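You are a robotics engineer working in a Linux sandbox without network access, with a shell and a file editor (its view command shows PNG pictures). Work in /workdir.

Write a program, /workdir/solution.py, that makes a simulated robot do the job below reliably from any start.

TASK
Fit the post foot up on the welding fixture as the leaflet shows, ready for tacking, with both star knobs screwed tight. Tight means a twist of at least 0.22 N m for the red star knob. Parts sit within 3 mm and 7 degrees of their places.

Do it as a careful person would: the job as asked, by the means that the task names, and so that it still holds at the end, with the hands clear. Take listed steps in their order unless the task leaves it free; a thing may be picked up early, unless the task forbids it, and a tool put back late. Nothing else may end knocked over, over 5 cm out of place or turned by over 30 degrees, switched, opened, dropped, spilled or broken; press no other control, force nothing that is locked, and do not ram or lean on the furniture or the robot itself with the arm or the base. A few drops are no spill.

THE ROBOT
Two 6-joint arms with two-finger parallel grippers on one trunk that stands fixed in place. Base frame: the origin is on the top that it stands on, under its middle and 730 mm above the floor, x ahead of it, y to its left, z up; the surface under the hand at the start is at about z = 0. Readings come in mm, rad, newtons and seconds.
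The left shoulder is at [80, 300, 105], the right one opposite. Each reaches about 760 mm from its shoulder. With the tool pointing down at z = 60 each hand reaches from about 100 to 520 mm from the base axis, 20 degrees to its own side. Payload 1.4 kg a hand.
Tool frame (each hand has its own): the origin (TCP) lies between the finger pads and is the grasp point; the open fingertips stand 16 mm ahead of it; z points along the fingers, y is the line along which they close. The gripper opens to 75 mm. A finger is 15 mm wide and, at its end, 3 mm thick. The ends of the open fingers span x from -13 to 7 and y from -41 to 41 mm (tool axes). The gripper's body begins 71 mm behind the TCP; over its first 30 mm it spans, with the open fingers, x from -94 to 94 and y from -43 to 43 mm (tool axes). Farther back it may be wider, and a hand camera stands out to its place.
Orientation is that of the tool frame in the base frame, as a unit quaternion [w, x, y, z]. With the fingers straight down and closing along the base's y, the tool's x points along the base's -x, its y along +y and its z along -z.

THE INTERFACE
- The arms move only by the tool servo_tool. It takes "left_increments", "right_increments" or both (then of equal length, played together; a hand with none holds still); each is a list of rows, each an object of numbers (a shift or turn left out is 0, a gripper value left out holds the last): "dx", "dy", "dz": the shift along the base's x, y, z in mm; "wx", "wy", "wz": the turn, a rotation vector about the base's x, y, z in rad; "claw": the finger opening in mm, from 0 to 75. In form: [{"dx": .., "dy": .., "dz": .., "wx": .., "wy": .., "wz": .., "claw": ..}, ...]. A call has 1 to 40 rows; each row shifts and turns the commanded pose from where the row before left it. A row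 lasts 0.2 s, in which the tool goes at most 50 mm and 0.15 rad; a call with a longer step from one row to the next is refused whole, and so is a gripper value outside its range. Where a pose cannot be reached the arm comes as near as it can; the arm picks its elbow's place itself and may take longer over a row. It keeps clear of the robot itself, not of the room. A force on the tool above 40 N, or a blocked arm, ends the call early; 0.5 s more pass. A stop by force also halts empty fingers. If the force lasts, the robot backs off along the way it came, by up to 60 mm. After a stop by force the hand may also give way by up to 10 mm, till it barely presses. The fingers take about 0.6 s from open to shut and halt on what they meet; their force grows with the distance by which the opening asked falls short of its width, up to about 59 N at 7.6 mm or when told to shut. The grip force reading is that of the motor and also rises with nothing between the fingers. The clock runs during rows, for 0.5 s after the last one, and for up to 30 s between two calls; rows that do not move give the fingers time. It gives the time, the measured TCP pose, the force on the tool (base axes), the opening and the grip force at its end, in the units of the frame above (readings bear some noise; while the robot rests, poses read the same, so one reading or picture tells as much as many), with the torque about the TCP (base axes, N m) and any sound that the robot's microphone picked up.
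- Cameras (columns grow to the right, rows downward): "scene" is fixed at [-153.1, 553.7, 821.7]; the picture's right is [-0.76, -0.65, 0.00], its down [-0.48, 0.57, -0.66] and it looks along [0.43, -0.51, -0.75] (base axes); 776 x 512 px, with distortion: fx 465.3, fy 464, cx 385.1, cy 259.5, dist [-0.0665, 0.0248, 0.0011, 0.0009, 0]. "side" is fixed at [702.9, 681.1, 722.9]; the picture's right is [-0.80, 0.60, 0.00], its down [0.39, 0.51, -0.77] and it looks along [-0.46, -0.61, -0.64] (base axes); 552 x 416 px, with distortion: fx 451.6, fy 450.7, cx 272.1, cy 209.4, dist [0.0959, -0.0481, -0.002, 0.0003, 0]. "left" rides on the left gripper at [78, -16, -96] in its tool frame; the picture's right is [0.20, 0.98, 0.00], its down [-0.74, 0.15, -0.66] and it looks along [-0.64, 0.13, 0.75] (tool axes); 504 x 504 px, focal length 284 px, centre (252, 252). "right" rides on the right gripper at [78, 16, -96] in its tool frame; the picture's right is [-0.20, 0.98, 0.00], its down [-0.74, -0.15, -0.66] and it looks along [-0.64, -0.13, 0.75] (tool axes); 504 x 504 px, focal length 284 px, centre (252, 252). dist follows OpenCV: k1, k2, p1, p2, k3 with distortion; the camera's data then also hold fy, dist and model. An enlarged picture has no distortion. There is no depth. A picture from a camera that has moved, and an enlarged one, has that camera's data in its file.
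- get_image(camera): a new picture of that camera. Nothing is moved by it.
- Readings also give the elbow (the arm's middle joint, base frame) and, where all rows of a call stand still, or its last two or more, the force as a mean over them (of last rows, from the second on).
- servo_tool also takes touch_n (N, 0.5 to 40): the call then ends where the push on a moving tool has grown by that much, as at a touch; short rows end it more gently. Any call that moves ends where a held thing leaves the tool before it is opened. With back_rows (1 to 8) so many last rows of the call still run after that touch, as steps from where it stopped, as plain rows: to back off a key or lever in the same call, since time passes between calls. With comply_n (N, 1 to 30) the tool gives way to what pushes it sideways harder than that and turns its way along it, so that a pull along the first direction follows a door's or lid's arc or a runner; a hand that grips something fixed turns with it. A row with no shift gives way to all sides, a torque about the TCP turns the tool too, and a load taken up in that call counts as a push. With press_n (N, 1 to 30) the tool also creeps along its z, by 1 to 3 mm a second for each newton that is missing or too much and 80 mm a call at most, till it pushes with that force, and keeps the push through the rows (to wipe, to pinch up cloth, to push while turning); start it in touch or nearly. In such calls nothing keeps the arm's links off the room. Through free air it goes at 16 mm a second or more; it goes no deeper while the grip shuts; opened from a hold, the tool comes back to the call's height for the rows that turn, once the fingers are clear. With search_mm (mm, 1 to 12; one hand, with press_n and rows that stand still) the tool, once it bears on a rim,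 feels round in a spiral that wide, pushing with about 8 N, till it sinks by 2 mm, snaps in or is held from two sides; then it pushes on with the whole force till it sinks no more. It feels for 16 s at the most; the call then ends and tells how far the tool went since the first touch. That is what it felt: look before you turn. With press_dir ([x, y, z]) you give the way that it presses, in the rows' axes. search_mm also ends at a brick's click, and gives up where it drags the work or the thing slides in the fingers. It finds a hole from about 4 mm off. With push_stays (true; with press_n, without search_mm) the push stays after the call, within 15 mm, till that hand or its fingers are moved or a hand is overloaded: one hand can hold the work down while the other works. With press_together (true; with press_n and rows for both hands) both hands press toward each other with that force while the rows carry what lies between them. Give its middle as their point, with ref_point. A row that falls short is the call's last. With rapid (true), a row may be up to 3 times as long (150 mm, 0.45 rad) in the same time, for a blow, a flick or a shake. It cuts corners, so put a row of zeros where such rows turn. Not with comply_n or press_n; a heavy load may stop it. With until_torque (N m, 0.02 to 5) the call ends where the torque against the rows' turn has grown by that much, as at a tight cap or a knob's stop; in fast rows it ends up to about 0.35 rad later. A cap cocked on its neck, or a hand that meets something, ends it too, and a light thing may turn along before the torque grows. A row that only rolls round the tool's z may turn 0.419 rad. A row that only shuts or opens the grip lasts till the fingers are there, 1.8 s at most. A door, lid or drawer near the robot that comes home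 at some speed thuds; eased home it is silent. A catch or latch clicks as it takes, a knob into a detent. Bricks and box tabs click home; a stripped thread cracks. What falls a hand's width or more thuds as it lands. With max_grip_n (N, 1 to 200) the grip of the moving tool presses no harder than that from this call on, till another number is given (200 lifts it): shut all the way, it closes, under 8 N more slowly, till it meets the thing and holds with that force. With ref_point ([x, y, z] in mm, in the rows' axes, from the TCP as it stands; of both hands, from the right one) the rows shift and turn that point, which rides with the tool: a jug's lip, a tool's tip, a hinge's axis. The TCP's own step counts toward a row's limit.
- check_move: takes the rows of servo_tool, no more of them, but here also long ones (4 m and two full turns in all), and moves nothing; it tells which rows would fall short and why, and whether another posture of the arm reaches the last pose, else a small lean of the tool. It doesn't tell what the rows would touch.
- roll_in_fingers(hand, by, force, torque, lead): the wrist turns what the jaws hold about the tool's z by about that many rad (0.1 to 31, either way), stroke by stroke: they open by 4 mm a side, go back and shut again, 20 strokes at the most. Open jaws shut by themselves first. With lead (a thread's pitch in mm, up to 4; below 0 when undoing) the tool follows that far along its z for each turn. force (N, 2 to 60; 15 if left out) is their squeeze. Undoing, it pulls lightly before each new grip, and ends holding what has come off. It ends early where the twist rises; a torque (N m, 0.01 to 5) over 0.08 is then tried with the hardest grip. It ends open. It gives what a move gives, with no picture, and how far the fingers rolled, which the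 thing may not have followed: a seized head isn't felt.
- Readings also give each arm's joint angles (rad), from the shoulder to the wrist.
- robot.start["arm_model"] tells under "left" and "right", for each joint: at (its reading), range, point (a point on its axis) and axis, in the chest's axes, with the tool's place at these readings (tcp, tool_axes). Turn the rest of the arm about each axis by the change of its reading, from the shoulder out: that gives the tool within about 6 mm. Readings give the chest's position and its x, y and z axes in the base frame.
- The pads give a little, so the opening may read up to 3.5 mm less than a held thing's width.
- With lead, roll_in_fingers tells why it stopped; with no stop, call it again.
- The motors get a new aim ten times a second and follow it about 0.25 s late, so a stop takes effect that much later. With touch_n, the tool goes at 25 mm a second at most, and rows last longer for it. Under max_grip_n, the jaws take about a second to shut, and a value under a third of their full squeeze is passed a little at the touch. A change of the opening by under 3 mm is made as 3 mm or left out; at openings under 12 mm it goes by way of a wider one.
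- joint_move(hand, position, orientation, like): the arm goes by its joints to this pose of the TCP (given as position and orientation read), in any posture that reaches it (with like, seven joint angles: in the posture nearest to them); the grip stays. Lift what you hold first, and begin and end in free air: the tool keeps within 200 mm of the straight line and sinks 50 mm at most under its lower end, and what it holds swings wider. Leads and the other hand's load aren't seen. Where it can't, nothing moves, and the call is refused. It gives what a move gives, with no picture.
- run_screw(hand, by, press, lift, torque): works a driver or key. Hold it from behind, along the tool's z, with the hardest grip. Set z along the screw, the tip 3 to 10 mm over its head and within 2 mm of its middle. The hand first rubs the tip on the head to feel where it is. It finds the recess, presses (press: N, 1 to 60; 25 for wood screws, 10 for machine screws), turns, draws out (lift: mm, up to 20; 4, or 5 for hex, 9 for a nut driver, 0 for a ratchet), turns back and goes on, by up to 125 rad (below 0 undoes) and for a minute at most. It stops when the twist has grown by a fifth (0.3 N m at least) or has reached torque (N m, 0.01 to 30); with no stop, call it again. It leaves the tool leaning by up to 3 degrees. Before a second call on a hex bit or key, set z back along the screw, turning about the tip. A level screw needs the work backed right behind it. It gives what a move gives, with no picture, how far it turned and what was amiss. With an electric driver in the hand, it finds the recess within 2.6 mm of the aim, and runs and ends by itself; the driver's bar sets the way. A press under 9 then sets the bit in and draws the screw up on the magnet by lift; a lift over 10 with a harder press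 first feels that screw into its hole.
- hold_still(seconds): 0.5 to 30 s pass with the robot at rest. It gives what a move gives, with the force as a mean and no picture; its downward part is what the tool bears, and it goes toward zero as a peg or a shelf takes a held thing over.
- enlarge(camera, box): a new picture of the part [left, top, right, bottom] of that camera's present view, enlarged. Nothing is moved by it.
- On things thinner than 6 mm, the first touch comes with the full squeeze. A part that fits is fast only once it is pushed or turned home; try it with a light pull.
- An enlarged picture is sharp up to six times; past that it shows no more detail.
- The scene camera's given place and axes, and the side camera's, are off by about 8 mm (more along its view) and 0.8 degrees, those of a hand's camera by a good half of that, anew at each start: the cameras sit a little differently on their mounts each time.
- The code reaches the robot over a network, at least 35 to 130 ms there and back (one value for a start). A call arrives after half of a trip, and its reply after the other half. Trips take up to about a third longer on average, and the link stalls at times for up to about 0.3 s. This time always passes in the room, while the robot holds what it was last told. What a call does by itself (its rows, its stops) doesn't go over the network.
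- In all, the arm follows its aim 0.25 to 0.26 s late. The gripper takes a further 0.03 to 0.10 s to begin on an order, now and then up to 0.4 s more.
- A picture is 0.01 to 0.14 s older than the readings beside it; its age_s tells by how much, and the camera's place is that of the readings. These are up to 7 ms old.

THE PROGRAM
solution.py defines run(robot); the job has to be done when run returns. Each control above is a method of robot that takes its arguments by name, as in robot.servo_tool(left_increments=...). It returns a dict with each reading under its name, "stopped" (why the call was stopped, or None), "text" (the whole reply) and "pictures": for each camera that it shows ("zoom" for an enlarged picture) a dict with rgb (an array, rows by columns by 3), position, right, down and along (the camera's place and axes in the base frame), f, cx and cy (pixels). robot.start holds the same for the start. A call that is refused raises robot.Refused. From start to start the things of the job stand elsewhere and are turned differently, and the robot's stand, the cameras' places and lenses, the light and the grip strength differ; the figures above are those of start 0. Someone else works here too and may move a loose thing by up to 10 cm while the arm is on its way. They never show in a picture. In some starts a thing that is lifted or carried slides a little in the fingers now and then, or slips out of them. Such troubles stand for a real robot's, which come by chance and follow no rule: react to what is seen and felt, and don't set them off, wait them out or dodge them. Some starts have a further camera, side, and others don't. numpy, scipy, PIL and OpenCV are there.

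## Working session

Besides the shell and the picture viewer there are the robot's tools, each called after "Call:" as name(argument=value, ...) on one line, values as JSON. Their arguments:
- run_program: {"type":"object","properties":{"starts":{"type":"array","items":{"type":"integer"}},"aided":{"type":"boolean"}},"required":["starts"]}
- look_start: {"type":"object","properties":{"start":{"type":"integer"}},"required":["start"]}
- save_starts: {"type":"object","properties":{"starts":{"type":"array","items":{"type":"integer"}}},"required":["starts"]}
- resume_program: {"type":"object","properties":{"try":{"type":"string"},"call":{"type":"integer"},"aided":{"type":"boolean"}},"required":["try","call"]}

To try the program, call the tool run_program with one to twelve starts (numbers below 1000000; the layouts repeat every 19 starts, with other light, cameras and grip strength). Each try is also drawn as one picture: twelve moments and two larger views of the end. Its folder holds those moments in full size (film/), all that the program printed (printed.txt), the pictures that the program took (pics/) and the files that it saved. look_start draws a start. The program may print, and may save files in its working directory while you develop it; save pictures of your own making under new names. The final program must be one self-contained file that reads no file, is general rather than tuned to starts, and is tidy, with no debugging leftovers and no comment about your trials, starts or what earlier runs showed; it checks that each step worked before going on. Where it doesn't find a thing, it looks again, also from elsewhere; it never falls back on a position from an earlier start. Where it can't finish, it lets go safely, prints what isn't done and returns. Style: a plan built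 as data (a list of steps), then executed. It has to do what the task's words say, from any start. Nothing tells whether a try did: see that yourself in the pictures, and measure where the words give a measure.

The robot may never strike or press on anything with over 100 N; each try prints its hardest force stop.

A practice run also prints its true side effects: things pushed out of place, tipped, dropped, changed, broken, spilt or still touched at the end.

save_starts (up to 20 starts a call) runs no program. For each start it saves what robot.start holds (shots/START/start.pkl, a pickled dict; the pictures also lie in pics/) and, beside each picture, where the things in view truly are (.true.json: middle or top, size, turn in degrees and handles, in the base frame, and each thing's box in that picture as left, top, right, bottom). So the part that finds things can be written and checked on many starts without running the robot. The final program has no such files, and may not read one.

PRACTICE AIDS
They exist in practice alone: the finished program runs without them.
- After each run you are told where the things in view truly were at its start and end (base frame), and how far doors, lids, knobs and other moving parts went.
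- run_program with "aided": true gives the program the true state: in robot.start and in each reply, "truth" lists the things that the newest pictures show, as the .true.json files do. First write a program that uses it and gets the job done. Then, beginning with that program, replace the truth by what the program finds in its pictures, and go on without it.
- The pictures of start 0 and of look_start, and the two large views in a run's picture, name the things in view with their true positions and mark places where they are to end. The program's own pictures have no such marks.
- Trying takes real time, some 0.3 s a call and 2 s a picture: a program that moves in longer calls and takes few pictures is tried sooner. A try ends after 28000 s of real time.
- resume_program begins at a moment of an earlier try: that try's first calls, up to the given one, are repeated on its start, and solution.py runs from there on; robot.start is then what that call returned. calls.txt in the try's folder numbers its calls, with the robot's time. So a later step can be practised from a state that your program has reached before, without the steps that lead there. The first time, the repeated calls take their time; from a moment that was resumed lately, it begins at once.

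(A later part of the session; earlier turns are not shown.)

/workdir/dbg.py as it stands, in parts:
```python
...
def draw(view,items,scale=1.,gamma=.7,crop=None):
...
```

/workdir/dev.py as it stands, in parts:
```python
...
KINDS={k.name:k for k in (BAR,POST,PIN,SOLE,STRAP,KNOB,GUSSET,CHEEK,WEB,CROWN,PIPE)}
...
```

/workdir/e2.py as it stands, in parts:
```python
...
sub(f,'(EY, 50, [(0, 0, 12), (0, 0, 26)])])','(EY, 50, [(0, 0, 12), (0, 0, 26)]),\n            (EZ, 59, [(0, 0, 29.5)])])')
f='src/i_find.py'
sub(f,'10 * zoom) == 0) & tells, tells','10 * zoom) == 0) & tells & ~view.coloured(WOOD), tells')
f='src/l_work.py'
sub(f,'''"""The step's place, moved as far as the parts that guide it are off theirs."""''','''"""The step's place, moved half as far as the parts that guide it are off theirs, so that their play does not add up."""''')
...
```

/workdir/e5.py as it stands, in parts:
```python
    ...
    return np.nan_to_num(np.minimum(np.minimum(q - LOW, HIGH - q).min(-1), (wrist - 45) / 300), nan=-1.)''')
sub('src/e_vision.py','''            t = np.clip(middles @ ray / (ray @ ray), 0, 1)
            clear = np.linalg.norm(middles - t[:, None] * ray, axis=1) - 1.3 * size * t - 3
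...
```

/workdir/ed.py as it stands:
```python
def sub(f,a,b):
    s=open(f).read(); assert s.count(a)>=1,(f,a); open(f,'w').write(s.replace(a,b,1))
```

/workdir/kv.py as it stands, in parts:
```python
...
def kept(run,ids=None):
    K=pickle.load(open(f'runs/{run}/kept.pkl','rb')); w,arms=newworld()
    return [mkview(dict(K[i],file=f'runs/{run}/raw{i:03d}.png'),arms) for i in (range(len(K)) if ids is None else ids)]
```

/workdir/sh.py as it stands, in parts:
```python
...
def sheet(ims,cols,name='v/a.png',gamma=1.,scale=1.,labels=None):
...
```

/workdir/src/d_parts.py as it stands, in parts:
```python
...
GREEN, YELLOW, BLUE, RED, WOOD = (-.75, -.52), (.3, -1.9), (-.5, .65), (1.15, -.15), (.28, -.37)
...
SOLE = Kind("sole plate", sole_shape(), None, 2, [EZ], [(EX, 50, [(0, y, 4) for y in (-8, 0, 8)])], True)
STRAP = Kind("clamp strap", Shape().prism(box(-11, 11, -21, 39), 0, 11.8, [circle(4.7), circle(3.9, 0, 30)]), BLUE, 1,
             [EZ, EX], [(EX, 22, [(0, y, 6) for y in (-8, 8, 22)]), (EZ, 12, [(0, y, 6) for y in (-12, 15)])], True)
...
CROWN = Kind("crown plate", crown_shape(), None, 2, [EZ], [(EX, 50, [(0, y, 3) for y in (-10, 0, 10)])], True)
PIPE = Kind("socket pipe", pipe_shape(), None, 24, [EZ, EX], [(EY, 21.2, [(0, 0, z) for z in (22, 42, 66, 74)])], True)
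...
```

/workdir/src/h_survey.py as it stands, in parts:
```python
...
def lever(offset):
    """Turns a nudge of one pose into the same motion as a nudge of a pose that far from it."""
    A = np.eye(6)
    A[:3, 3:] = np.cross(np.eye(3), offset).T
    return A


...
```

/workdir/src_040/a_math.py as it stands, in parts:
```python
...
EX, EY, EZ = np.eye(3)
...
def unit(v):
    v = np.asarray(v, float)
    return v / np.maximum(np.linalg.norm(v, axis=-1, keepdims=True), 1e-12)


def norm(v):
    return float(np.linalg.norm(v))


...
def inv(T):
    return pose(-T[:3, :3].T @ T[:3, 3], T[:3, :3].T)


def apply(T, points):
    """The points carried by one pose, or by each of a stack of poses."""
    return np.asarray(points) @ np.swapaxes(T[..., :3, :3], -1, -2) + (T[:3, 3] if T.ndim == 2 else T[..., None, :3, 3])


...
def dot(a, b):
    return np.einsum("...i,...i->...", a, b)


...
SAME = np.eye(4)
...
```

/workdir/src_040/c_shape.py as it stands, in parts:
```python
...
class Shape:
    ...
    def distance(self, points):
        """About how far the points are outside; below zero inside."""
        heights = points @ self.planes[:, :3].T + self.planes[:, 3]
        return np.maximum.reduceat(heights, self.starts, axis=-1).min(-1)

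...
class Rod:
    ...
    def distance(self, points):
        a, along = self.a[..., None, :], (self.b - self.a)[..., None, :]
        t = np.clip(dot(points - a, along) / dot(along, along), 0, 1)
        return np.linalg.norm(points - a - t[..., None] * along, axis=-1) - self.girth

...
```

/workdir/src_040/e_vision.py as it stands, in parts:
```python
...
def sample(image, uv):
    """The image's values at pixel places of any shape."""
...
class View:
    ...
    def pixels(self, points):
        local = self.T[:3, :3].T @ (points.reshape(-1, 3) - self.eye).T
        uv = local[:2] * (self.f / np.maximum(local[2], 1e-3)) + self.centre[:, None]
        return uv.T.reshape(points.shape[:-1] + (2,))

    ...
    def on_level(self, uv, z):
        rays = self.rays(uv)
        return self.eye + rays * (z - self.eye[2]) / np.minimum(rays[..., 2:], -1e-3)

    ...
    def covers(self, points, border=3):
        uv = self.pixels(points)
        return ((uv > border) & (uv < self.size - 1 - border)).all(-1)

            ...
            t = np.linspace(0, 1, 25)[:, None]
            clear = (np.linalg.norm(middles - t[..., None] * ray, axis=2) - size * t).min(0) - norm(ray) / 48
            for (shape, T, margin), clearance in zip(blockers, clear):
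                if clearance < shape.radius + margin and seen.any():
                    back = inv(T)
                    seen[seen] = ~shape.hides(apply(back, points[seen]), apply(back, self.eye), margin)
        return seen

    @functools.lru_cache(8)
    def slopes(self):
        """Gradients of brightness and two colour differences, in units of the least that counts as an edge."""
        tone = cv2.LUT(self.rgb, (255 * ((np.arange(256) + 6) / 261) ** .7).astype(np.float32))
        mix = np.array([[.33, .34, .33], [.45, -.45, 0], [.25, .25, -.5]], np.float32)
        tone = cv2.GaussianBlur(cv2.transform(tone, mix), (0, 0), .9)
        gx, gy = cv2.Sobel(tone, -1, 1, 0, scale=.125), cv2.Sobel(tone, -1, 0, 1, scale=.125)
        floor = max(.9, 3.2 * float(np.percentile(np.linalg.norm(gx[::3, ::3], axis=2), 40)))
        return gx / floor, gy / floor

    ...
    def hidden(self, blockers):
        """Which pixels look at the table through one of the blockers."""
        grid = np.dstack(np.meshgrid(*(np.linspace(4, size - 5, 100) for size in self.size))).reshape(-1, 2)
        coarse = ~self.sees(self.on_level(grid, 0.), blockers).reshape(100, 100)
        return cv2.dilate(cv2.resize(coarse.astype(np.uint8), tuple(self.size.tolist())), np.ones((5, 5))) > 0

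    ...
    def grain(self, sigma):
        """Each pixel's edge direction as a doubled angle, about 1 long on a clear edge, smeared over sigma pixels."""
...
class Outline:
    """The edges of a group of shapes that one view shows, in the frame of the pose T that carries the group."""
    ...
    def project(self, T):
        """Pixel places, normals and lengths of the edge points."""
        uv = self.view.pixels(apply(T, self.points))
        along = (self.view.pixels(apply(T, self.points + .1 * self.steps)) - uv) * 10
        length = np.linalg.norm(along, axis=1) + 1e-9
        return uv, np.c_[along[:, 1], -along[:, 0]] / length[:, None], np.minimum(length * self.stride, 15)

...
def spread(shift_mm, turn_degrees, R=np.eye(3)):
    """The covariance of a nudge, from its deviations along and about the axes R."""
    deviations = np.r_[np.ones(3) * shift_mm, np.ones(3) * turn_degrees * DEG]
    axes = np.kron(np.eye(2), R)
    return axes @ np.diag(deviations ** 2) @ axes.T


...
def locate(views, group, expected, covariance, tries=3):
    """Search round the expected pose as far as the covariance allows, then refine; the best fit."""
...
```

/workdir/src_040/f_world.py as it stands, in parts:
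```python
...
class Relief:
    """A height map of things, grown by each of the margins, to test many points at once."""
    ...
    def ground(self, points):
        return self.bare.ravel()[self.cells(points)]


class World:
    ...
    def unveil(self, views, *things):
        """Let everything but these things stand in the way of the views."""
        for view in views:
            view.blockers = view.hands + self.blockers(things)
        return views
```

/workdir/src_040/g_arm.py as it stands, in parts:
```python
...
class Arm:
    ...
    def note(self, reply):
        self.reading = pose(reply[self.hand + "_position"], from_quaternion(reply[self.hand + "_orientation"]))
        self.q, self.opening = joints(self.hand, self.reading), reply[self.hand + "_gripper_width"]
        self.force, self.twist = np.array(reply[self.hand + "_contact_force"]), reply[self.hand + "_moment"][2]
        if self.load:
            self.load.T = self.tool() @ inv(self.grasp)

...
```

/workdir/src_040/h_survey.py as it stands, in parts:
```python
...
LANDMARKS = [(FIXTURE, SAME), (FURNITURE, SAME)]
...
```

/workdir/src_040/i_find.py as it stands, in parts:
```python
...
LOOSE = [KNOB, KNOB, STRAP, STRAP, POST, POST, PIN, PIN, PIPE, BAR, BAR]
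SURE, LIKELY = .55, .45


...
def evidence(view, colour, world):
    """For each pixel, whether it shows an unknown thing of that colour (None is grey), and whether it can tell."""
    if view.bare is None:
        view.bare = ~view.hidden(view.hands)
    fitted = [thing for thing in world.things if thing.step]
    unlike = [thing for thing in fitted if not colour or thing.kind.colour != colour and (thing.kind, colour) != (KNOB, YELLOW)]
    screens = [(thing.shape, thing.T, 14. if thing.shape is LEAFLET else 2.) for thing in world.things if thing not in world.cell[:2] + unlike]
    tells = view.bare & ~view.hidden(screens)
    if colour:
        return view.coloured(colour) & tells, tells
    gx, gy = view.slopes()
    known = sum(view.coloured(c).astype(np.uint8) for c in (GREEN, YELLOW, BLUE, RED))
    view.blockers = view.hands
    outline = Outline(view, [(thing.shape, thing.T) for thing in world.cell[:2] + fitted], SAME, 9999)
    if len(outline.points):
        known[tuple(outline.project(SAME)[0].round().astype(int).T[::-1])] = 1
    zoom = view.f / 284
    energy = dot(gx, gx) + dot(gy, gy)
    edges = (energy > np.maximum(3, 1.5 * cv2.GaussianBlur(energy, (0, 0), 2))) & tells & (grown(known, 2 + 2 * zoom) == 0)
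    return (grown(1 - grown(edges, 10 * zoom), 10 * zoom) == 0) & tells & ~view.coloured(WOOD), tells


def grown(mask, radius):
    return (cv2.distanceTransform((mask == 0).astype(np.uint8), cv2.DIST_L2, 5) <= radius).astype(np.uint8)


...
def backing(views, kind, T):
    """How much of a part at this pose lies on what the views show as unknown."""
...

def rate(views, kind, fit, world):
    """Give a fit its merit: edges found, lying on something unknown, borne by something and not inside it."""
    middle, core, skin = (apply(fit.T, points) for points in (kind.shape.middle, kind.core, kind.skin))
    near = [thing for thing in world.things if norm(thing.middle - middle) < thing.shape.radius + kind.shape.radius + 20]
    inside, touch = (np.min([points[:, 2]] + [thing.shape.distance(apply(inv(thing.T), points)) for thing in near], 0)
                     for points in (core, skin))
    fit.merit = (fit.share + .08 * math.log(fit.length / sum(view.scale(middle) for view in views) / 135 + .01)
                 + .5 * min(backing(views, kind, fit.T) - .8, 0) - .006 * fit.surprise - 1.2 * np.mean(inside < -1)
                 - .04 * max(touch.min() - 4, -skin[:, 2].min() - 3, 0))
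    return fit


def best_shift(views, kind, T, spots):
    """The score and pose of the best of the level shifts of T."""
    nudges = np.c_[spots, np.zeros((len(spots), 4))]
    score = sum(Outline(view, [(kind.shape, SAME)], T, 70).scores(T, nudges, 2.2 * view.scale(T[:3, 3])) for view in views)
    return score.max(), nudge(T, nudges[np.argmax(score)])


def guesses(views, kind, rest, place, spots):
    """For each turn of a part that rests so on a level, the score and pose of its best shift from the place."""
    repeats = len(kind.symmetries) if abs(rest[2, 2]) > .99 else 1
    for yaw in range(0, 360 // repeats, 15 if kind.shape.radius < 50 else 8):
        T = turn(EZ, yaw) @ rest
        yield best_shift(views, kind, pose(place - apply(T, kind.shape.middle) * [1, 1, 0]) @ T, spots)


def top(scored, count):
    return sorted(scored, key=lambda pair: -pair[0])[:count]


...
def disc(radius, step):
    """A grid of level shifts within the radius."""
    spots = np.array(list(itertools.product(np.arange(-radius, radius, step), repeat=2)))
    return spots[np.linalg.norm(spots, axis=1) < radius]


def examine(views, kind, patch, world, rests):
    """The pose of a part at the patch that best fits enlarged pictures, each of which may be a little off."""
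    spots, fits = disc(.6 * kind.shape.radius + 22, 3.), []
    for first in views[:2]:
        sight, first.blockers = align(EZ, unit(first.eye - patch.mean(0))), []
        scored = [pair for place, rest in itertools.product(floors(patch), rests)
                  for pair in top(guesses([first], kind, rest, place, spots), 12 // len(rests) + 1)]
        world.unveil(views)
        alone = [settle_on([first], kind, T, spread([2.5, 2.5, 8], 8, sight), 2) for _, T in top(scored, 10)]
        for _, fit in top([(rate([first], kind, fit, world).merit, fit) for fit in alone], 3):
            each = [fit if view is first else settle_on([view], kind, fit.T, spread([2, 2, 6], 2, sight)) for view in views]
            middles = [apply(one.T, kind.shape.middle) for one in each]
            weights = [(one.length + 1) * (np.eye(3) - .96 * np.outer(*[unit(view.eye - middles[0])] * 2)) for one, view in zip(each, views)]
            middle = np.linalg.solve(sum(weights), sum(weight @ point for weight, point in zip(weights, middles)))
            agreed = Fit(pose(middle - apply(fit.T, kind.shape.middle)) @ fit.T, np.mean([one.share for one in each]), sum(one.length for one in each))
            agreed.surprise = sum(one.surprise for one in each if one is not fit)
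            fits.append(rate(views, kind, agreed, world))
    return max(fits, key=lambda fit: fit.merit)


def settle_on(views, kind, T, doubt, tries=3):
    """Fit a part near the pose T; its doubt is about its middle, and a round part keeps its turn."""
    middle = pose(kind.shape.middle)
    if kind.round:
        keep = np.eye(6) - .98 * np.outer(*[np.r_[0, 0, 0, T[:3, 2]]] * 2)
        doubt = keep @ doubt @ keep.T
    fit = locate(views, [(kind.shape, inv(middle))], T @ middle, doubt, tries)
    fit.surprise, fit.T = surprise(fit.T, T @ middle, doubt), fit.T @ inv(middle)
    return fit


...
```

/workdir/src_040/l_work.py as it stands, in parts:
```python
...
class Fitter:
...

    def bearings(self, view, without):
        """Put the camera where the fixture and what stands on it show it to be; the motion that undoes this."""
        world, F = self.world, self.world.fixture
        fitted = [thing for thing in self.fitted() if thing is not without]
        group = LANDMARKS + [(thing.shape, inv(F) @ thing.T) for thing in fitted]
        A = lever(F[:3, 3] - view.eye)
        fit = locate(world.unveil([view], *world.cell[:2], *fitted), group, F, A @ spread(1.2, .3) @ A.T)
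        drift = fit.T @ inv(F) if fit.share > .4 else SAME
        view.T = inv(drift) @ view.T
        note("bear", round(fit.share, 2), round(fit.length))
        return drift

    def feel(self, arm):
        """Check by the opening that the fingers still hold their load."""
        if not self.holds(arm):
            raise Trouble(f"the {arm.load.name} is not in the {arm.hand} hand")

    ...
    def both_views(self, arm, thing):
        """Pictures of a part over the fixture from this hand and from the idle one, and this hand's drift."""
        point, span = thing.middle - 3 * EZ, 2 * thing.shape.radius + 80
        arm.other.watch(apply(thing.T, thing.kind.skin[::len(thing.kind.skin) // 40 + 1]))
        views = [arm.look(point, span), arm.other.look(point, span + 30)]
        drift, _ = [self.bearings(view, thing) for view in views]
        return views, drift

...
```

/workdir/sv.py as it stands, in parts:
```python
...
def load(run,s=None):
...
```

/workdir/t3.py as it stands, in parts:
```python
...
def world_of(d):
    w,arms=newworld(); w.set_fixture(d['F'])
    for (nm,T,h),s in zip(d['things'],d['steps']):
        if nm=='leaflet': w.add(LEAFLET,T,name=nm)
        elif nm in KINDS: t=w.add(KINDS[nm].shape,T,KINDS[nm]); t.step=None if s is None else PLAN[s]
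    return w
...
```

View /workdir/v/c.png

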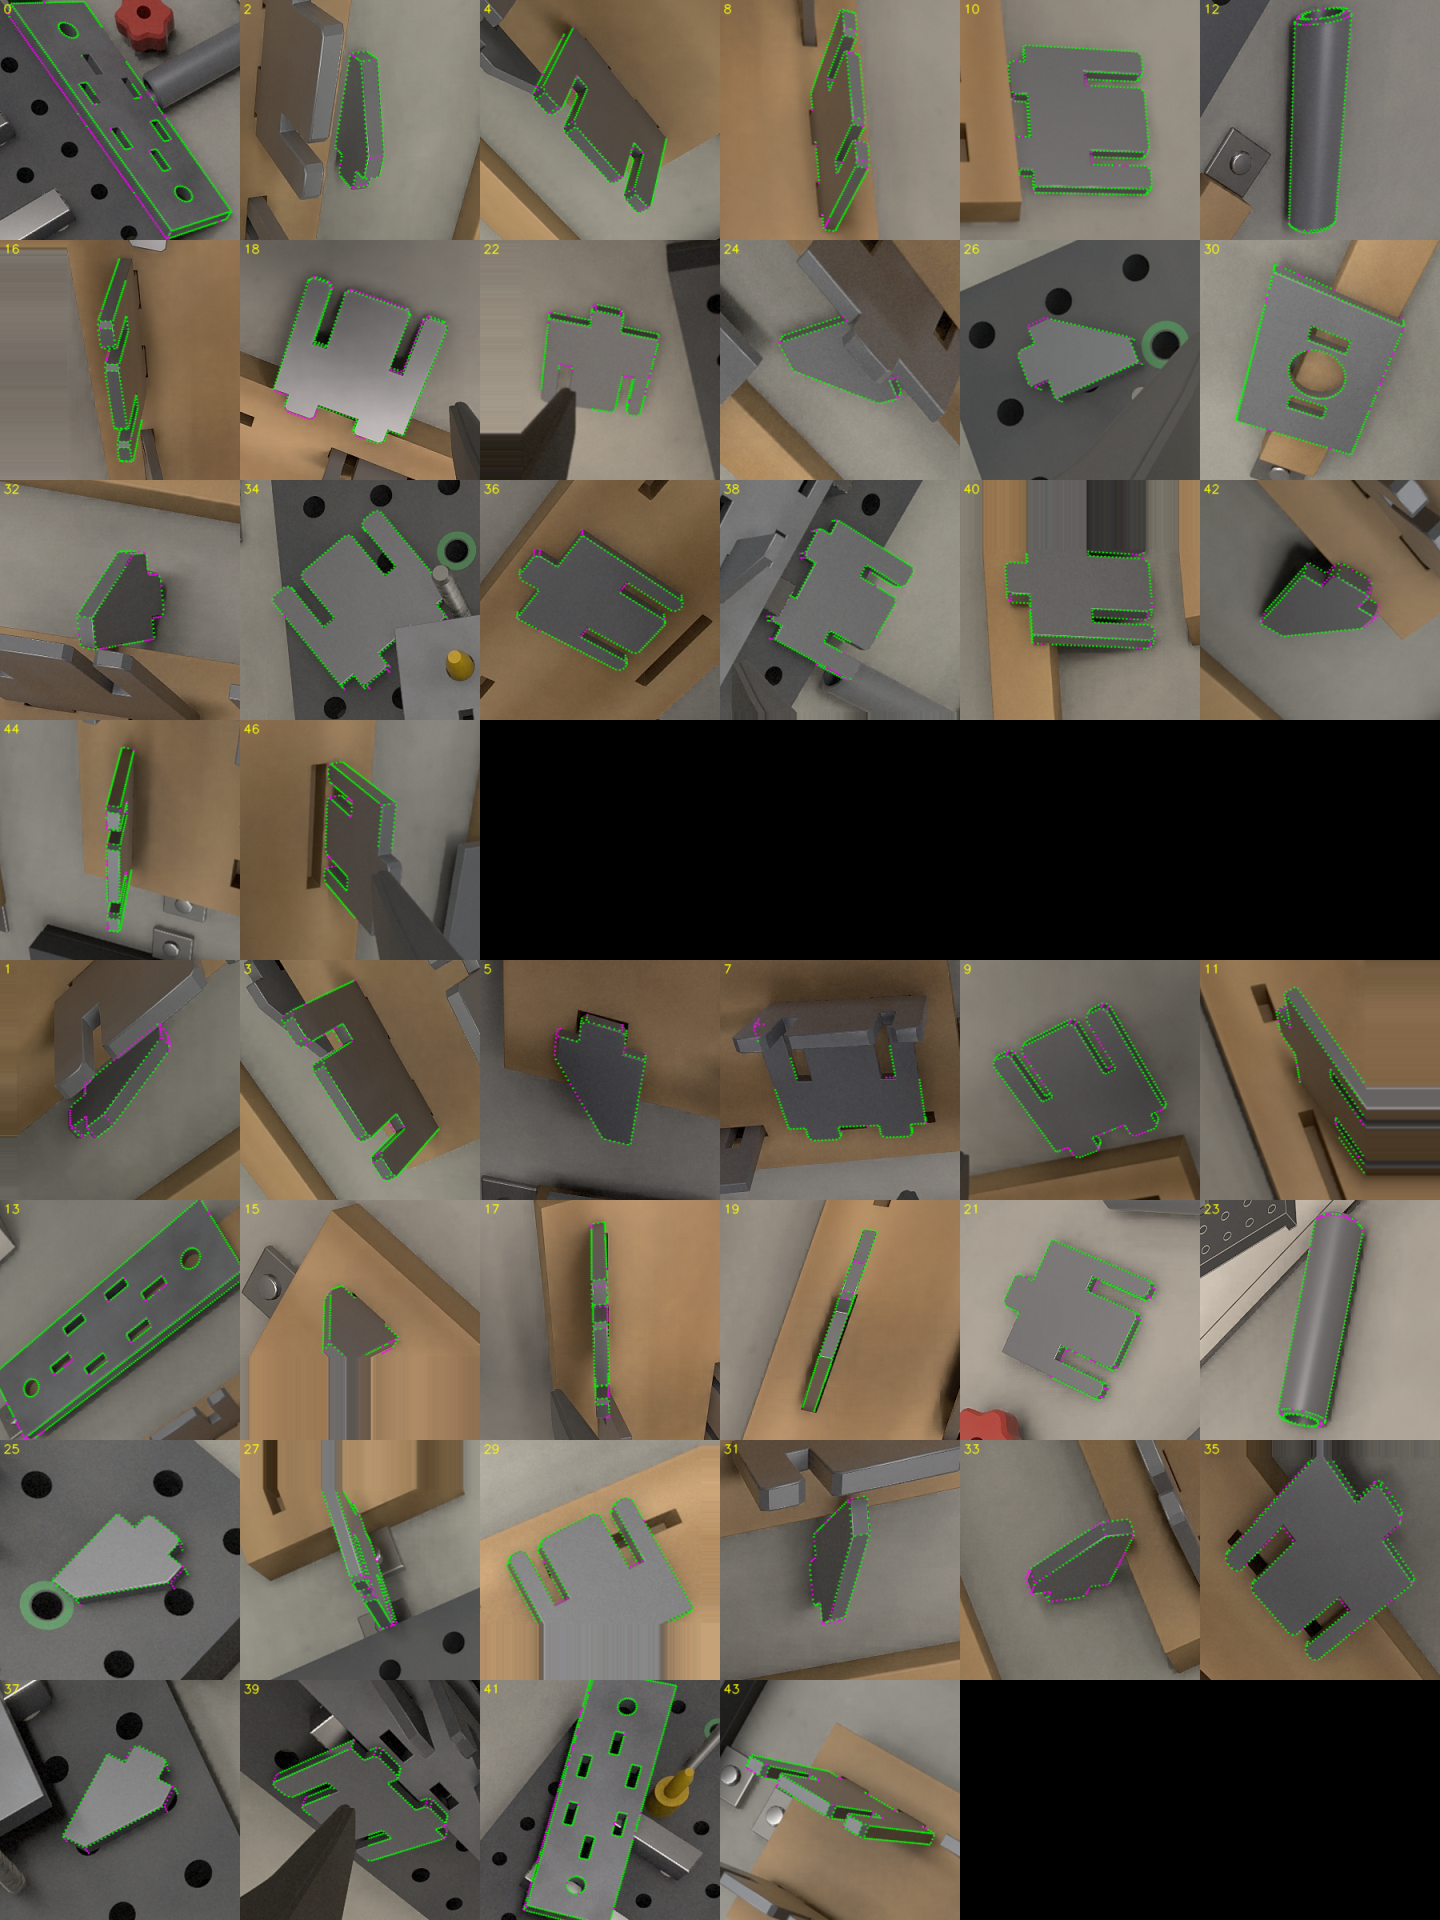

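```bash
cd /workdir && python3 - <<'E'
from ed import sub
import re
f='src/i_find.py'
s=open(f).read()
a=s.index('def examine('); b=s.index('def settle_on(')
s=s[:a]+'''def examine(views, kind, centre, world):
    """The pose of a part near the centre, however it lies, that best fits enlarged pictures. Poses that suit
    one picture are moved along its line of sight to where they suit all."""
    spots, scored, fits = centre[:2] + disc(SWEEP, 3.), [], []
    spots = np.c_[spots, Relief([thing for thing in world.things if not thing.kind or thing.step]).ground(spots)]
    for view in views:
        view.blockers = []
    for view in views:
        busy = cv2.GaussianBlur(np.linalg.norm(view.grain(1.), axis=2), (0, 0), .5 * kind.shape.radius * view.scale(centre))
        busy = np.max([sample(busy, view.pixels(spots + EZ * height)) for height in (4, .6 * kind.shape.radius)], 0)
        near = spots[np.argsort(-busy)[:450]]
        poses = [pair for rest in kind.rests + kind.tumbles for pair in guesses([view], kind, rest, near.mean(0), near - near.mean(0))]
        for _, T in top(poses, 200):
            scored.append(best_shift(views, kind, T, np.outer(np.arange(-24, 40, 2.5), unit(view.eye - apply(T, kind.shape.middle)))))
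    world.unveil(views)
    rough = [settle_on(views, kind, T, spread(2.5, 7), 2) for _, T in top(scored, 50)]
    for _, fit in top([(fit.share * fit.length, fit) for fit in rough], 4):
        fit = settle_on(views, kind, fit.T, spread(1.5, 3))
        each = [settle_on([view], kind, fit.T, spread(1, .7)) for view in views]
        length = sum(one.length for one in each) + 1
        fit.share = length / (sum(one.length / max(one.share, .05) for one in each) + 1)
        size = length / sum(view.scale(centre) for view in views) / (6 * kind.shape.radius)
        fit.merit = math.sqrt(fit.share * min(size, 1)) - misfit(views, kind, fit.T, world, bool(kind.colour))
        fits.append(fit)
    return max(fits, key=lambda fit: fit.merit)


'''+s[b:]
a=s.index('def rate('); b=s.index('def best_shift(')
s=s[:a]+'''def misfit(views, kind, T, world, backed=True):
    """How far a part at this pose is from being borne by something, outside all things and, if asked, on something unknown."""
    middle, core, skin = (apply(T, points) for points in (kind.shape.middle, kind.core, kind.skin))
    near = [thing for thing in world.things if norm(thing.middle - middle) < thing.shape.radius + kind.shape.radius + 20]
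    inside, touch = (np.min([points[:, 2]] + [thing.shape.distance(apply(inv(thing.T), points)) for thing in near], 0)
                     for points in (core, skin))
    return (.5 * max(.8 - backing(views, kind, T) if backed else 0, 0) + (1.2 if backed else .5) * np.mean(inside < -1)
            + .04 * max(touch.min() - 4, -skin[:, 2].min() - 3, 0))


def rate(views, kind, fit, world):
    """Give a fit its merit, by the edges found and by how likely its pose is."""
    scale = sum(view.scale(apply(fit.T, kind.shape.middle)) for view in views)
    fit.merit = fit.share + .08 * math.log(fit.length / scale / 135 + .01) - .006 * fit.surprise - misfit(views, kind, fit.T, world)
    return fit


'''+s[b:]
open(f,'w').write(s)
sub(f,'''    """The score and pose of the best of the level shifts of T."""
    nudges = np.c_[spots, np.zeros((len(spots), 4))]''','''    """The score and pose of the best of the shifts of T."""
    nudges = np.c_[spots, np.zeros((len(spots), 6 - spots.shape[1]))]''')
sub(f,'''SURE, LIKELY = .55, .45
''','''SWEEP = 55.
''')
sub(f,'''def grown(mask, radius):''','''def bearings(view, world, without=None):
    """Put the camera where the fixture and what stands on it show it to be; the motion that undoes this."""
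    F, fitted = world.fixture, [thing for thing in world.things if thing.step and thing is not without]
    group = LANDMARKS + [(thing.shape, inv(F) @ thing.T) for thing in fitted]
    A = lever(F[:3, 3] - view.eye)
    fit = locate(world.unveil([view], *world.cell[:2], *fitted), group, F, A @ spread(1.2, .3) @ A.T)
    drift = fit.T @ inv(F) if fit.share > .4 else SAME
    view.T = inv(drift) @ view.T
    note("bear", round(fit.share, 2), round(fit.length))
    return drift


class Unexplained(View):
    """A view with only those sharp edges that no known thing accounts for."""

    def __init__(self, view, world):
        bearings(view, world)
        vars(self).update(vars(view), blockers=view.hands)
        parts = [(thing.shape, settle_on(world.unveil([view], thing), thing.kind, thing.T, spread(1.5, 1.5)).T)
                 for thing in world.things if thing.kind and view.covers(thing.middle, -80)]
        known = self.drawn([(thing.shape, thing.T) for thing in world.cell[:2]] + parts)
        screens = [(thing.shape, thing.T, 6.) for thing in world.things if not thing.kind and thing not in world.cell[:2]]
        shown = ~grown(known, 1.5 + 1.1 * self.scale(self.on_level(self.centre, 20.))) & ~self.hidden(view.hands + screens)
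        shown &= grown(view.sharp(.8, 1.4, 2.5), 1)
        self.remaining = [slope * shown[..., None] for slope in view.slopes()]

    def slopes(self):
        return self.remaining


def grown(mask, radius):''')
sub(f,'''    return (cv2.distanceTransform((mask == 0).astype(np.uint8), cv2.DIST_L2, 5) <= radius).astype(np.uint8)''','''    return cv2.distanceTransform((~mask).astype(np.uint8), cv2.DIST_L2, 5) <= radius''')
sub(f,'''    gx, gy = view.slopes()
    known = sum(view.coloured(c).astype(np.uint8) for c in (GREEN, YELLOW, BLUE, RED))
    view.blockers = view.hands
    outline = Outline(view, [(thing.shape, thing.T) for thing in world.cell[:2] + fitted], SAME, 9999)
    if len(outline.points):
        known[tuple(outline.project(SAME)[0].round().astype(int).T[::-1])] = 1
    zoom = view.f / 284
    energy = dot(gx, gx) + dot(gy, gy)
    edges = (energy > np.maximum(3, 1.5 * cv2.GaussianBlur(energy, (0, 0), 2))) & tells & (grown(known, 2 + 2 * zoom) == 0)
    return (grown(1 - grown(edges, 10 * zoom), 10 * zoom) == 0) & tells & ~view.coloured(WOOD), tells
''','''    view.blockers = view.hands
    known = view.drawn([(thing.shape, thing.T) for thing in world.cell[:2] + fitted])
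    known |= np.any([view.coloured(other) for other in (GREEN, YELLOW, BLUE, RED)], 0)
    edges = view.sharp(3, 1.5, 2) & tells & ~grown(known, 4)
    return ~grown(~grown(edges, 10), 10) & tells & ~view.coloured(WOOD), tells
''')
sub('src/e_vision.py','''    @functools.lru_cache(8)
    def coloured(self, colour):''','''    def sharp(self, least, ratio, sigma):
        """Which pixels lie on edges that are so strong, and that stand out from those round them by this ratio."""
        energy = sum(dot(slope, slope) for slope in self.slopes())
        return energy > np.maximum(least, ratio * cv2.GaussianBlur(energy, (0, 0), sigma))

    def drawn(self, group):
        """Which pixels the edge points of these (shape, pose) pairs fall on."""
        mask = np.zeros(self.rgb.shape[:2], bool)
        mask[tuple(self.pixels(Outline(self, group, SAME, 9999).points).round().astype(int).T[::-1])] = True
        return mask

    @functools.lru_cache(8)
    def coloured(self, colour):''')
s=open('src/l_work.py').read()
a=s.index('    def bearings(self'); b=s.index('    def feel(self')
s=s[:a]+s[b:]
s=s.replace("self.bearings(view, thing)","bearings(view, self.world, thing)")
open('src/l_work.py','w').write(s)
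E
python3 build.py z
cat > u8.py <<'E'
# all close-up sets of the older runs, with the old verdicts
from t3 import *
import re,glob,time,sys
cv2.setNumThreads(1)
sets=[]
for d in sorted(glob.glob('runs/03[4-9]_start*')+glob.glob('runs/040_start*')):
    try: txt=open(d+'/notes.txt').read(); K=pickle.load(open(d+'/kept.pkl','rb'))
    except Exception: continue
    if '040' in d: txt=txt.split('\n@')[0]
    for m in re.finditer(r'((?:closer \w+ [a-z ]+\[[^]]*\] [-\d. ]+; )+)(found [^;]*; )?#(\d+); #(\d+);',txt):
        i,j=int(m[3]),int(m[4])
        if j<len(K) and 'steps' in K[i] and 'patch' in K[i]:
            last=re.findall(r'closer (\w+) ([a-z ]+) \[[^]]*\] ([-\d. ]+)',m[1])[-1]; sets.append((d[5:],i,j,last[1],last[2],m[2]))
if __name__=='__main__':
  print(len(sets),sum(bool(s[5]) for s in sets))
  for n,s in enumerate(sets): print(n,s[0],s[3],s[4],s[5] or '',end=' || ')
E
python3 u8.py | cut -c1-6000
```

```text
183 91
0 034_start1 rest bar 0.79 0.73 found rest bar [142. 329.  13.] 1.0;  || 1 034_start1 socket pipe 0.87 0.82 found socket pipe [ 449. -158.   43.] 1.0;  || 2 034_start11 locating pin 0.74 0.74 found locating pin [396. 281.  10.] 0.0;  || 3 034_start11 rest bar 0.87 0.86 found rest bar [505. 203.   8.] 1.0;  || 4 034_start11 rest bar 0.83 0.82 found rest bar [114. 142.   8.] 1.0;  || 5 034_start11 rest bar 0.85 0.86 found rest bar [116. 141.   7.] 1.0;  || 6 034_start11 rest bar 0.85 0.85 found rest bar [116. 141.   7.] 1.0;  || 7 034_start15 socket pipe 0.71 0.26  || 8 034_start15 rest bar 0.81 0.82 found rest bar [370. 529.  13.] 1.0;  || 9 034_start15 rest bar 0.85 0.73 found rest bar [270. 211.   9.] 1.0;  || 10 034_start15 rest bar 0.87 0.78 found rest bar [271. 211.   9.] 1.0;  || 11 034_start15 rest bar 0.84 0.82 found rest bar [270. 215.  13.]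 1.0;  || 12 034_start2 rest bar 0.84 0.88 found rest bar [ 132. -112.   10.] 1.0;  || 13 034_start2 rest bar 0.87 0.86 found rest bar [488.  90.   8.] 1.0;  || 14 034_start2 socket pipe 0.79 0.76 found socket pipe [ 500. -172.   43.] 1.0;  || 15 034_start3 rest bar 0.79 0.79 found rest bar [419. 350.   8.] 1.0;  || 16 034_start3 socket pipe 0.87 0.91 found socket pipe [339.  99.  43.] 1.0;  || 17 034_start3 rest bar 0.67 0.7 found rest bar [358. 312.   4.] 0.08;  || 18 034_start3 rest bar 0.78 0.54 found rest bar [244. 163.  31.] 0.92;  || 19 034_start4 locating pin 0.81 0.81 found locating pin [498. 465.  23.] 1.0;  || 20 034_start4 socket pipe 0.83 0.87 found socket pipe [465. 105.  43.] 1.0;  || 21 034_start4 rest bar 0.82 0.81 found rest bar [569. 323.  13.] 1.0;  || 22 034_start4 gusset plate 0.36 -0.01  || 23 034_start4 gusset plate 0.4 0.06  || 24 034_start4 gusset plate 0.38 -0.46  || 25 034_start4 gusset plate 0.81 0.7 found gusset plate [ 401. -229.   20.] 0.83;  || 26 034_start4 gusset plate 0.42 0.25  || 27 034_start4 gusset plate 0.75 0.61 found gusset plate [ 334. -298.   32.] 0.02;  || 28 034_start5 rest bar 0.76 0.77 found rest bar [365. 296.  13.] 1.0;  || 29 034_start5 rest bar 0.87 0.91 found rest bar [90. 21. 10.] 1.0;  || 30 034_start7 rest bar 0.71 0.65 found rest bar [362. 565.  13.] 1.0;  || 31 034_start7 socket pipe 0.84 0.89 found socket pipe [470.  58.  43.] 1.0;  || 32 034_start8 rest bar 0.67 0.66 found rest bar [445. 136.   7.] -0.1;  || 33 034_start8 rest bar 0.66 0.69 found rest bar [516. 117.   8.] -0.0;  || 34 034_start8 sole plate 0.89 1.04 found sole plate [ 416. -322.   18.] 1.0;  || 35 034_start9 socket pipe 0.87 0.92 found socket pipe [ 470. -239.   43.] 1.0;  || 36 034_start9 rest bar 0.66 0.7 found rest bar [399. 141.  13.] -1.0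;  || 37 034_start9 clamp strap 0.94 1.0 found clamp strap [510. 224.   6.] 1.0;  || 38 037_start0 rest bar 0.79 0.76 found rest bar [99. 24. 13.] 1.0;  || 39 037_start0 socket pipe 0.79 0.83 found socket pipe [402. -64.  42.] 1.0;  || 40 037_start0 locating pin 0.76 0.69 found locating pin [308.  -7.  37.] 0.99;  || 41 037_start10 rest bar 0.76 0.71 found rest bar [158. 571.   9.] 1.0;  || 42 037_start10 rest bar 0.67 0.7 found rest bar [269. 376.   8.] 0.0;  || 43 037_start12 clamp strap 0.93 0.98 found clamp strap [384. 256.  14.] 0.95;  || 44 037_start12 socket pipe 0.91 0.42  || 45 037_start12 socket pipe 0.24 -0.25  || 46 037_start12 socket pipe 0.88 0.93 found socket pipe [434.  -1.  43.] 1.0;  || 47 037_start13 rest bar 0.82 0.67 found rest bar [405. 528.   6.] 1.0;  || 48 037_start13 socket pipe 0.87 0.91 found socket pipe [403.  -9.  43.] 1.0;  || 49 037_start14 rest bar 0.58 0.56 found rest bar [170. 389.  22.] -1.0;  || 50 037_start16 rest bar 0.82 0.83 found rest bar [ 38. 455.   8.] 1.0;  || 51 037_start16 socket pipe 0.83 0.81 found socket pipe [309. 130.  42.] 1.0;  || 52 037_start17 rest bar 0.75 0.3  || 53 037_start17 socket pipe 0.83 0.88 found socket pipe [481. 196.  42.] 1.0;  || 54 037_start17 rest bar 0.4 0.32  || 55 037_start17 rest bar 0.73 0.26  || 56 037_start17 rest bar 0.36 -0.1  || 57 037_start17 rest bar 0.49 -0.1  || 58 037_start17 rest bar 0.4 0.13  || 59 037_start17 rest bar 0.69 0.0  || 60 037_start17 rest bar 0.77 0.5 found rest bar [598. -14.  31.] 0.69;  || 61 037_start17 rest bar 0.61 0.61 found rest bar [382. 393.   8.] -0.0;  || 62 037_start18 rest bar 0.87 0.84 found rest bar [144. 101.   8.] 1.0;  || 63 037_start6 rest bar 0.81 0.68 found rest bar [393.  46.  13.] 1.0;  || 64 039_start21 rest bar 0.83 0.86 found rest bar [484.  90.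  13.] 1.0;  || 65 039_start21 rest bar 0.88 0.91 found rest bar [ 134. -113.   13.] 1.0;  || 66 039_start22 rest bar 0.84 0.87 found rest bar [146. 556.  17.] 0.99;  || 67 039_start22 socket pipe 0.88 0.93 found socket pipe [339.  97.  43.] 1.0;  || 68 039_start23 rest bar 0.82 0.81 found rest bar [570. 323.  13.] 1.0;  || 69 039_start24 rest bar 0.82 0.86 found rest bar [365. 296.  13.] 1.0;  || 70 039_start27 socket pipe 0.86 0.91 found socket pipe [ 444. -177.   42.] 1.0;  || 71 039_start27 socket pipe 0.28 -0.01  || 72 039_start27 socket pipe 0.58 0.23  || 73 039_start27 socket pipe 0.5 0.11  || 74 039_start27 socket pipe 0.29 -0.19  || 75 039_start27 socket pipe 0.63 0.12  || 76 039_start27 socket pipe 0.57 -0.05  || 77 039_start27 socket pipe 0.43 0.13  || 78 039_start27 socket pipe 0.28 -0.02  || 79 039_start27 socket pipe 0.08 -0.44  || 80 039_start27 socket pipe 0.09 -0.44  || 81 039_start27 socket pipe 0.26 -0.01  || 82 039_start27 socket pipe 0.57 0.2  || 83 039_start27 socket pipe 0.59 0.44  || 84 039_start27 socket pipe 0.57 0.28  || 85 039_start27 socket pipe 0.89 0.4  || 86 039_start27 socket pipe 0.32 -0.11  || 87 039_start27 socket pipe 0.52 0.07  || 88 039_start27 socket pipe 0.37 0.24  || 89 039_start27 socket pipe 0.24 -0.26  || 90 039_start27 socket pipe 0.43 0.01  || 91 039_start27 socket pipe 0.31 -0.01  || 92 039_start27 socket pipe 0.82 0.27  || 93 039_start27 socket pipe 0.86 0.37  || 94 039_start27 socket pipe 0.46 -0.07  || 95 039_start27 socket pipe 0.39 -0.11  || 96 039_start27 s
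```

```bash
cd /workdir && cat > u9.py <<'E'
from u8 import *
sel=[n for n,s in enumerate(sets) if s[5] or n<70][int(sys.argv[1])::2]
ims=[];lab=[]
for n in sel:
    run,i,j,name,old,found=sets[n]; kind=KINDS[name]
    V=kept(run,[i,j]); d=V[0].d; w=world_of(d); was=w.things.pop() if found else None
    t0=time.time(); c=d['patch'].mean(0)
    if kind.colour:
        for v in V: v.odd=evidence(v,kind.colour,w)
    M=[Unexplained(v,w) for v in V]
    f=examine(M,kind,c,w); m=apply(f.T,kind.shape.middle)
    same=was and norm(was.middle-m)<6.5 and abs(abs(was.T[:3,2]@f.T[:3,2]) if kind in (PIPE,STRAP,SOLE,CROWN) else was.T[:3,2]@f.T[:3,2])>.95 and (was.T[:3,2]@f.T[:3,2]>0 or kind in (PIPE,STRAP,SOLE,CROWN))
    flag='' if (same and f.merit>.55) or (not was and f.merit<.42) else '<<<'
    print(n,run,name[-4:],'old',old,'new %.2f %.2f'%(f.share,f.merit),'t%.0f'%(time.time()-t0),*([flag,m.round(),f.T[2,2].round(2),found or ''] if flag else []),flush=True)
    if flag: ims+=[draw(v,[(kind.shape,f.T)],crop=300) for v in w.unveil(V)]; lab+=[n,n]
sheet(ims,6,name=sys.argv[2],labels=lab,scale=.8)
E
export OMP_NUM_THREADS=1 OPENBLAS_NUM_THREADS=1; (python3 u9.py 0 v/a.png > a.out 2>&1 &  python3 u9.py 1 v/b.png > b.out 2>&1; wait); sort -n a.out b.out | grep -e '<<<' -e rror; sort -n a.out b.out | grep -v '<<<' | awk '{printf "%s:%s/%s ",$3,$9,$10}'
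```

```text
4 034_start11  bar old 0.83 0.82 new 0.58 0.48 t11 <<< [115. 143.   6.] 1.0 found rest bar [114. 142.   8.] 1.0; 
5 034_start11  bar old 0.85 0.86 new 0.84 0.91 t10 <<< [115. 137.  13.] 1.0 found rest bar [116. 141.   7.] 1.0; 
6 034_start11  bar old 0.85 0.85 new 0.83 0.91 t11 <<< [115. 138.  13.] 1.0 found rest bar [116. 141.   7.] 1.0; 
9 034_start15  bar old 0.85 0.73 new 0.64 0.67 t10 <<< [270. 215.  16.] 1.0 found rest bar [270. 211.   9.] 1.0; 
10 034_start15  bar old 0.87 0.78 new 0.72 0.76 t11 <<< [270. 215.  15.] 1.0 found rest bar [271. 211.   9.] 1.0; 
13 034_start2  bar old 0.87 0.86 new 0.81 0.90 t11 <<< [485.  92.  15.] 1.0 found rest bar [488.  90.   8.] 1.0; 
14 034_start2 pipe old 0.79 0.76 new 0.41 0.45 t5 <<< [ 500. -173.   43.] 1.0 found socket pipe [ 500. -172.   43.] 1.0; 
20 034_start4 pipe old 0.83 0.87 new 0.49 0.53 t5 <<< [465. 106.  44.] 1.0 found socket pipe [465. 105.  43.] 1.0; 
22 034_start4 late old 0.36 -0.01 new 0.65 0.69 t14 <<< [ 334. -298.   33.] -0.0 
23 034_start4 late old 0.4 0.06 new 0.64 0.66 t16 <<< [ 334. -298.   32.] -0.02 
24 034_start4 late old 0.38 -0.46 new 0.63 0.57 t15 <<< [ 334. -298.   32.] -0.02 
25 034_start4 late old 0.81 0.7 new 0.42 -0.85 t14 <<< [ 411. -173.   -9.] -0.28 found gusset plate [ 401. -229.   20.] 0.83; 
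29 034_start5  bar old 0.87 0.91 new 0.71 0.75 t10 <<< [93. 22. 19.] 1.0 found rest bar [90. 21. 10.] 1.0; 
47 037_start13  bar old 0.82 0.67 new 0.85 0.92 t10 <<< [403. 526.  12.] 1.0 found rest bar [405. 528.   6.] 1.0; 
49 037_start14  bar old 0.58 0.56 new 0.79 0.89 t10 <<< [167. 389.  14.] 1.0 found rest bar [170. 389.  22.] -1.0; 
52 037_start17  bar old 0.75 0.3 new 0.57 0.69 t10 <<< [383. 394.   7.] -0.02 
59 037_start17  bar old 0.69 0.0 new 0.64 0.70 t11 <<< [383. 393.   7.] -0.02 
60 037_start17  bar old 0.77 0.5 new 0.41 -0.19 t10 <<< [622.  -8.  19.] 0.65 found rest bar [598. -14.  31.] 0.69; 
118 039_start28 late old 0.52 0.48 new 0.19 -0.06 t10 <<< [ 381. -445.   21.] 0.22 found web plate [ 376. -503.   47.] 0.49; 
125 039_start28 late old 0.64 0.57 new 0.21 0.25 t10 <<< [ 378. -495.   38.] -0.57 found web plate [ 381. -457.   30.] 0.09; 
137 039_start34 pipe old 0.58 0.58 new 0.23 0.14 t4 <<< [ 346. -334.   21.] -0.04 found socket pipe [ 413. -340.   33.] 0.1; 
154 039_start34 pipe old 0.54 0.54 new 0.11 -0.25 t5 <<< [ 414. -382.   21.] 0.5 found socket pipe [ 416. -362.   30.] 0.02; 
156 039_start34 pipe old 0.55 0.51 new 0.20 -0.11 t4 <<< [ 372. -338.   44.] -0.13 found socket pipe [ 421. -358.   24.] -0.0; 
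181 040_start56  bar old 0.72 0.71 new 0.81 0.82 t11 <<< [146. 103.  13.] 1.0 found rest bar [151.  98.  13.] 1.0; 
bar:0.76/t10 pipe:0.90/t4 pin:0.81/t5 bar:0.87/t10 pipe:0.18/t4 bar:0.89/t10 bar:0.79/t10 bar:0.90/t9 bar:0.90/t11 pipe:0.87/t4 bar:0.77/t12 bar:0.64/t11 pin:0.88/t5 bar:0.64/t11 late:-0.13/t14 late:0.66/t15 bar:0.82/t10 bar:0.76/t10 pipe:0.84/t5 bar:0.71/t10 bar:0.72/t11 late:0.89/t13 pipe:0.90/t5 bar:0.76/t12 trap:0.96/t12 bar:0.82/t11 pipe:0.65/t5 pin:0.58/t5 bar:0.89/t11 bar:0.66/t11 trap:0.90/t11 pipe:-0.04/t4 pipe:0.19/t4 pipe:0.91/t5 pipe:0.90/t4 bar:0.83/t10 pipe:0.85/t5 pipe:0.76/t5 bar:-0.38/t10 bar:0.01/t10 bar:0.15/t10 bar:0.12/t10 bar:0.02/t11 bar:0.71/t11 bar:0.92/t11 bar:0.86/t12 bar:0.83/t11 bar:0.91/t11 bar:0.77/t11 pipe:0.87/t5 bar:0.62/t11 bar:0.88/t11 pipe:0.90/t5 bar:0.91/t12 bar:0.76/t11 pipe:0.90/t5 bar:0.77/t10 bar:0.69/t10 bar:0.69/t10 late:0.86/t10 late:0.83/t11 late:0.86/t10 late:0.86/t10 late:0.82/t11 late:0.86/t10 late:0.84/t10 late:0.86/t10 bar:0.85/t11 bar:0.90/t10 pipe:0.79/t5 pipe:0.91/t5 bar:0.68/t11 bar:0.76/t11 bar:0.91/t11 pipe:0.63/t5 pipe:0.85/t5 bar:0.84/t10 pipe:0.84/t5 pipe:0.90/t5 pipe:0.87/t4 bar:0.87/t11 
```

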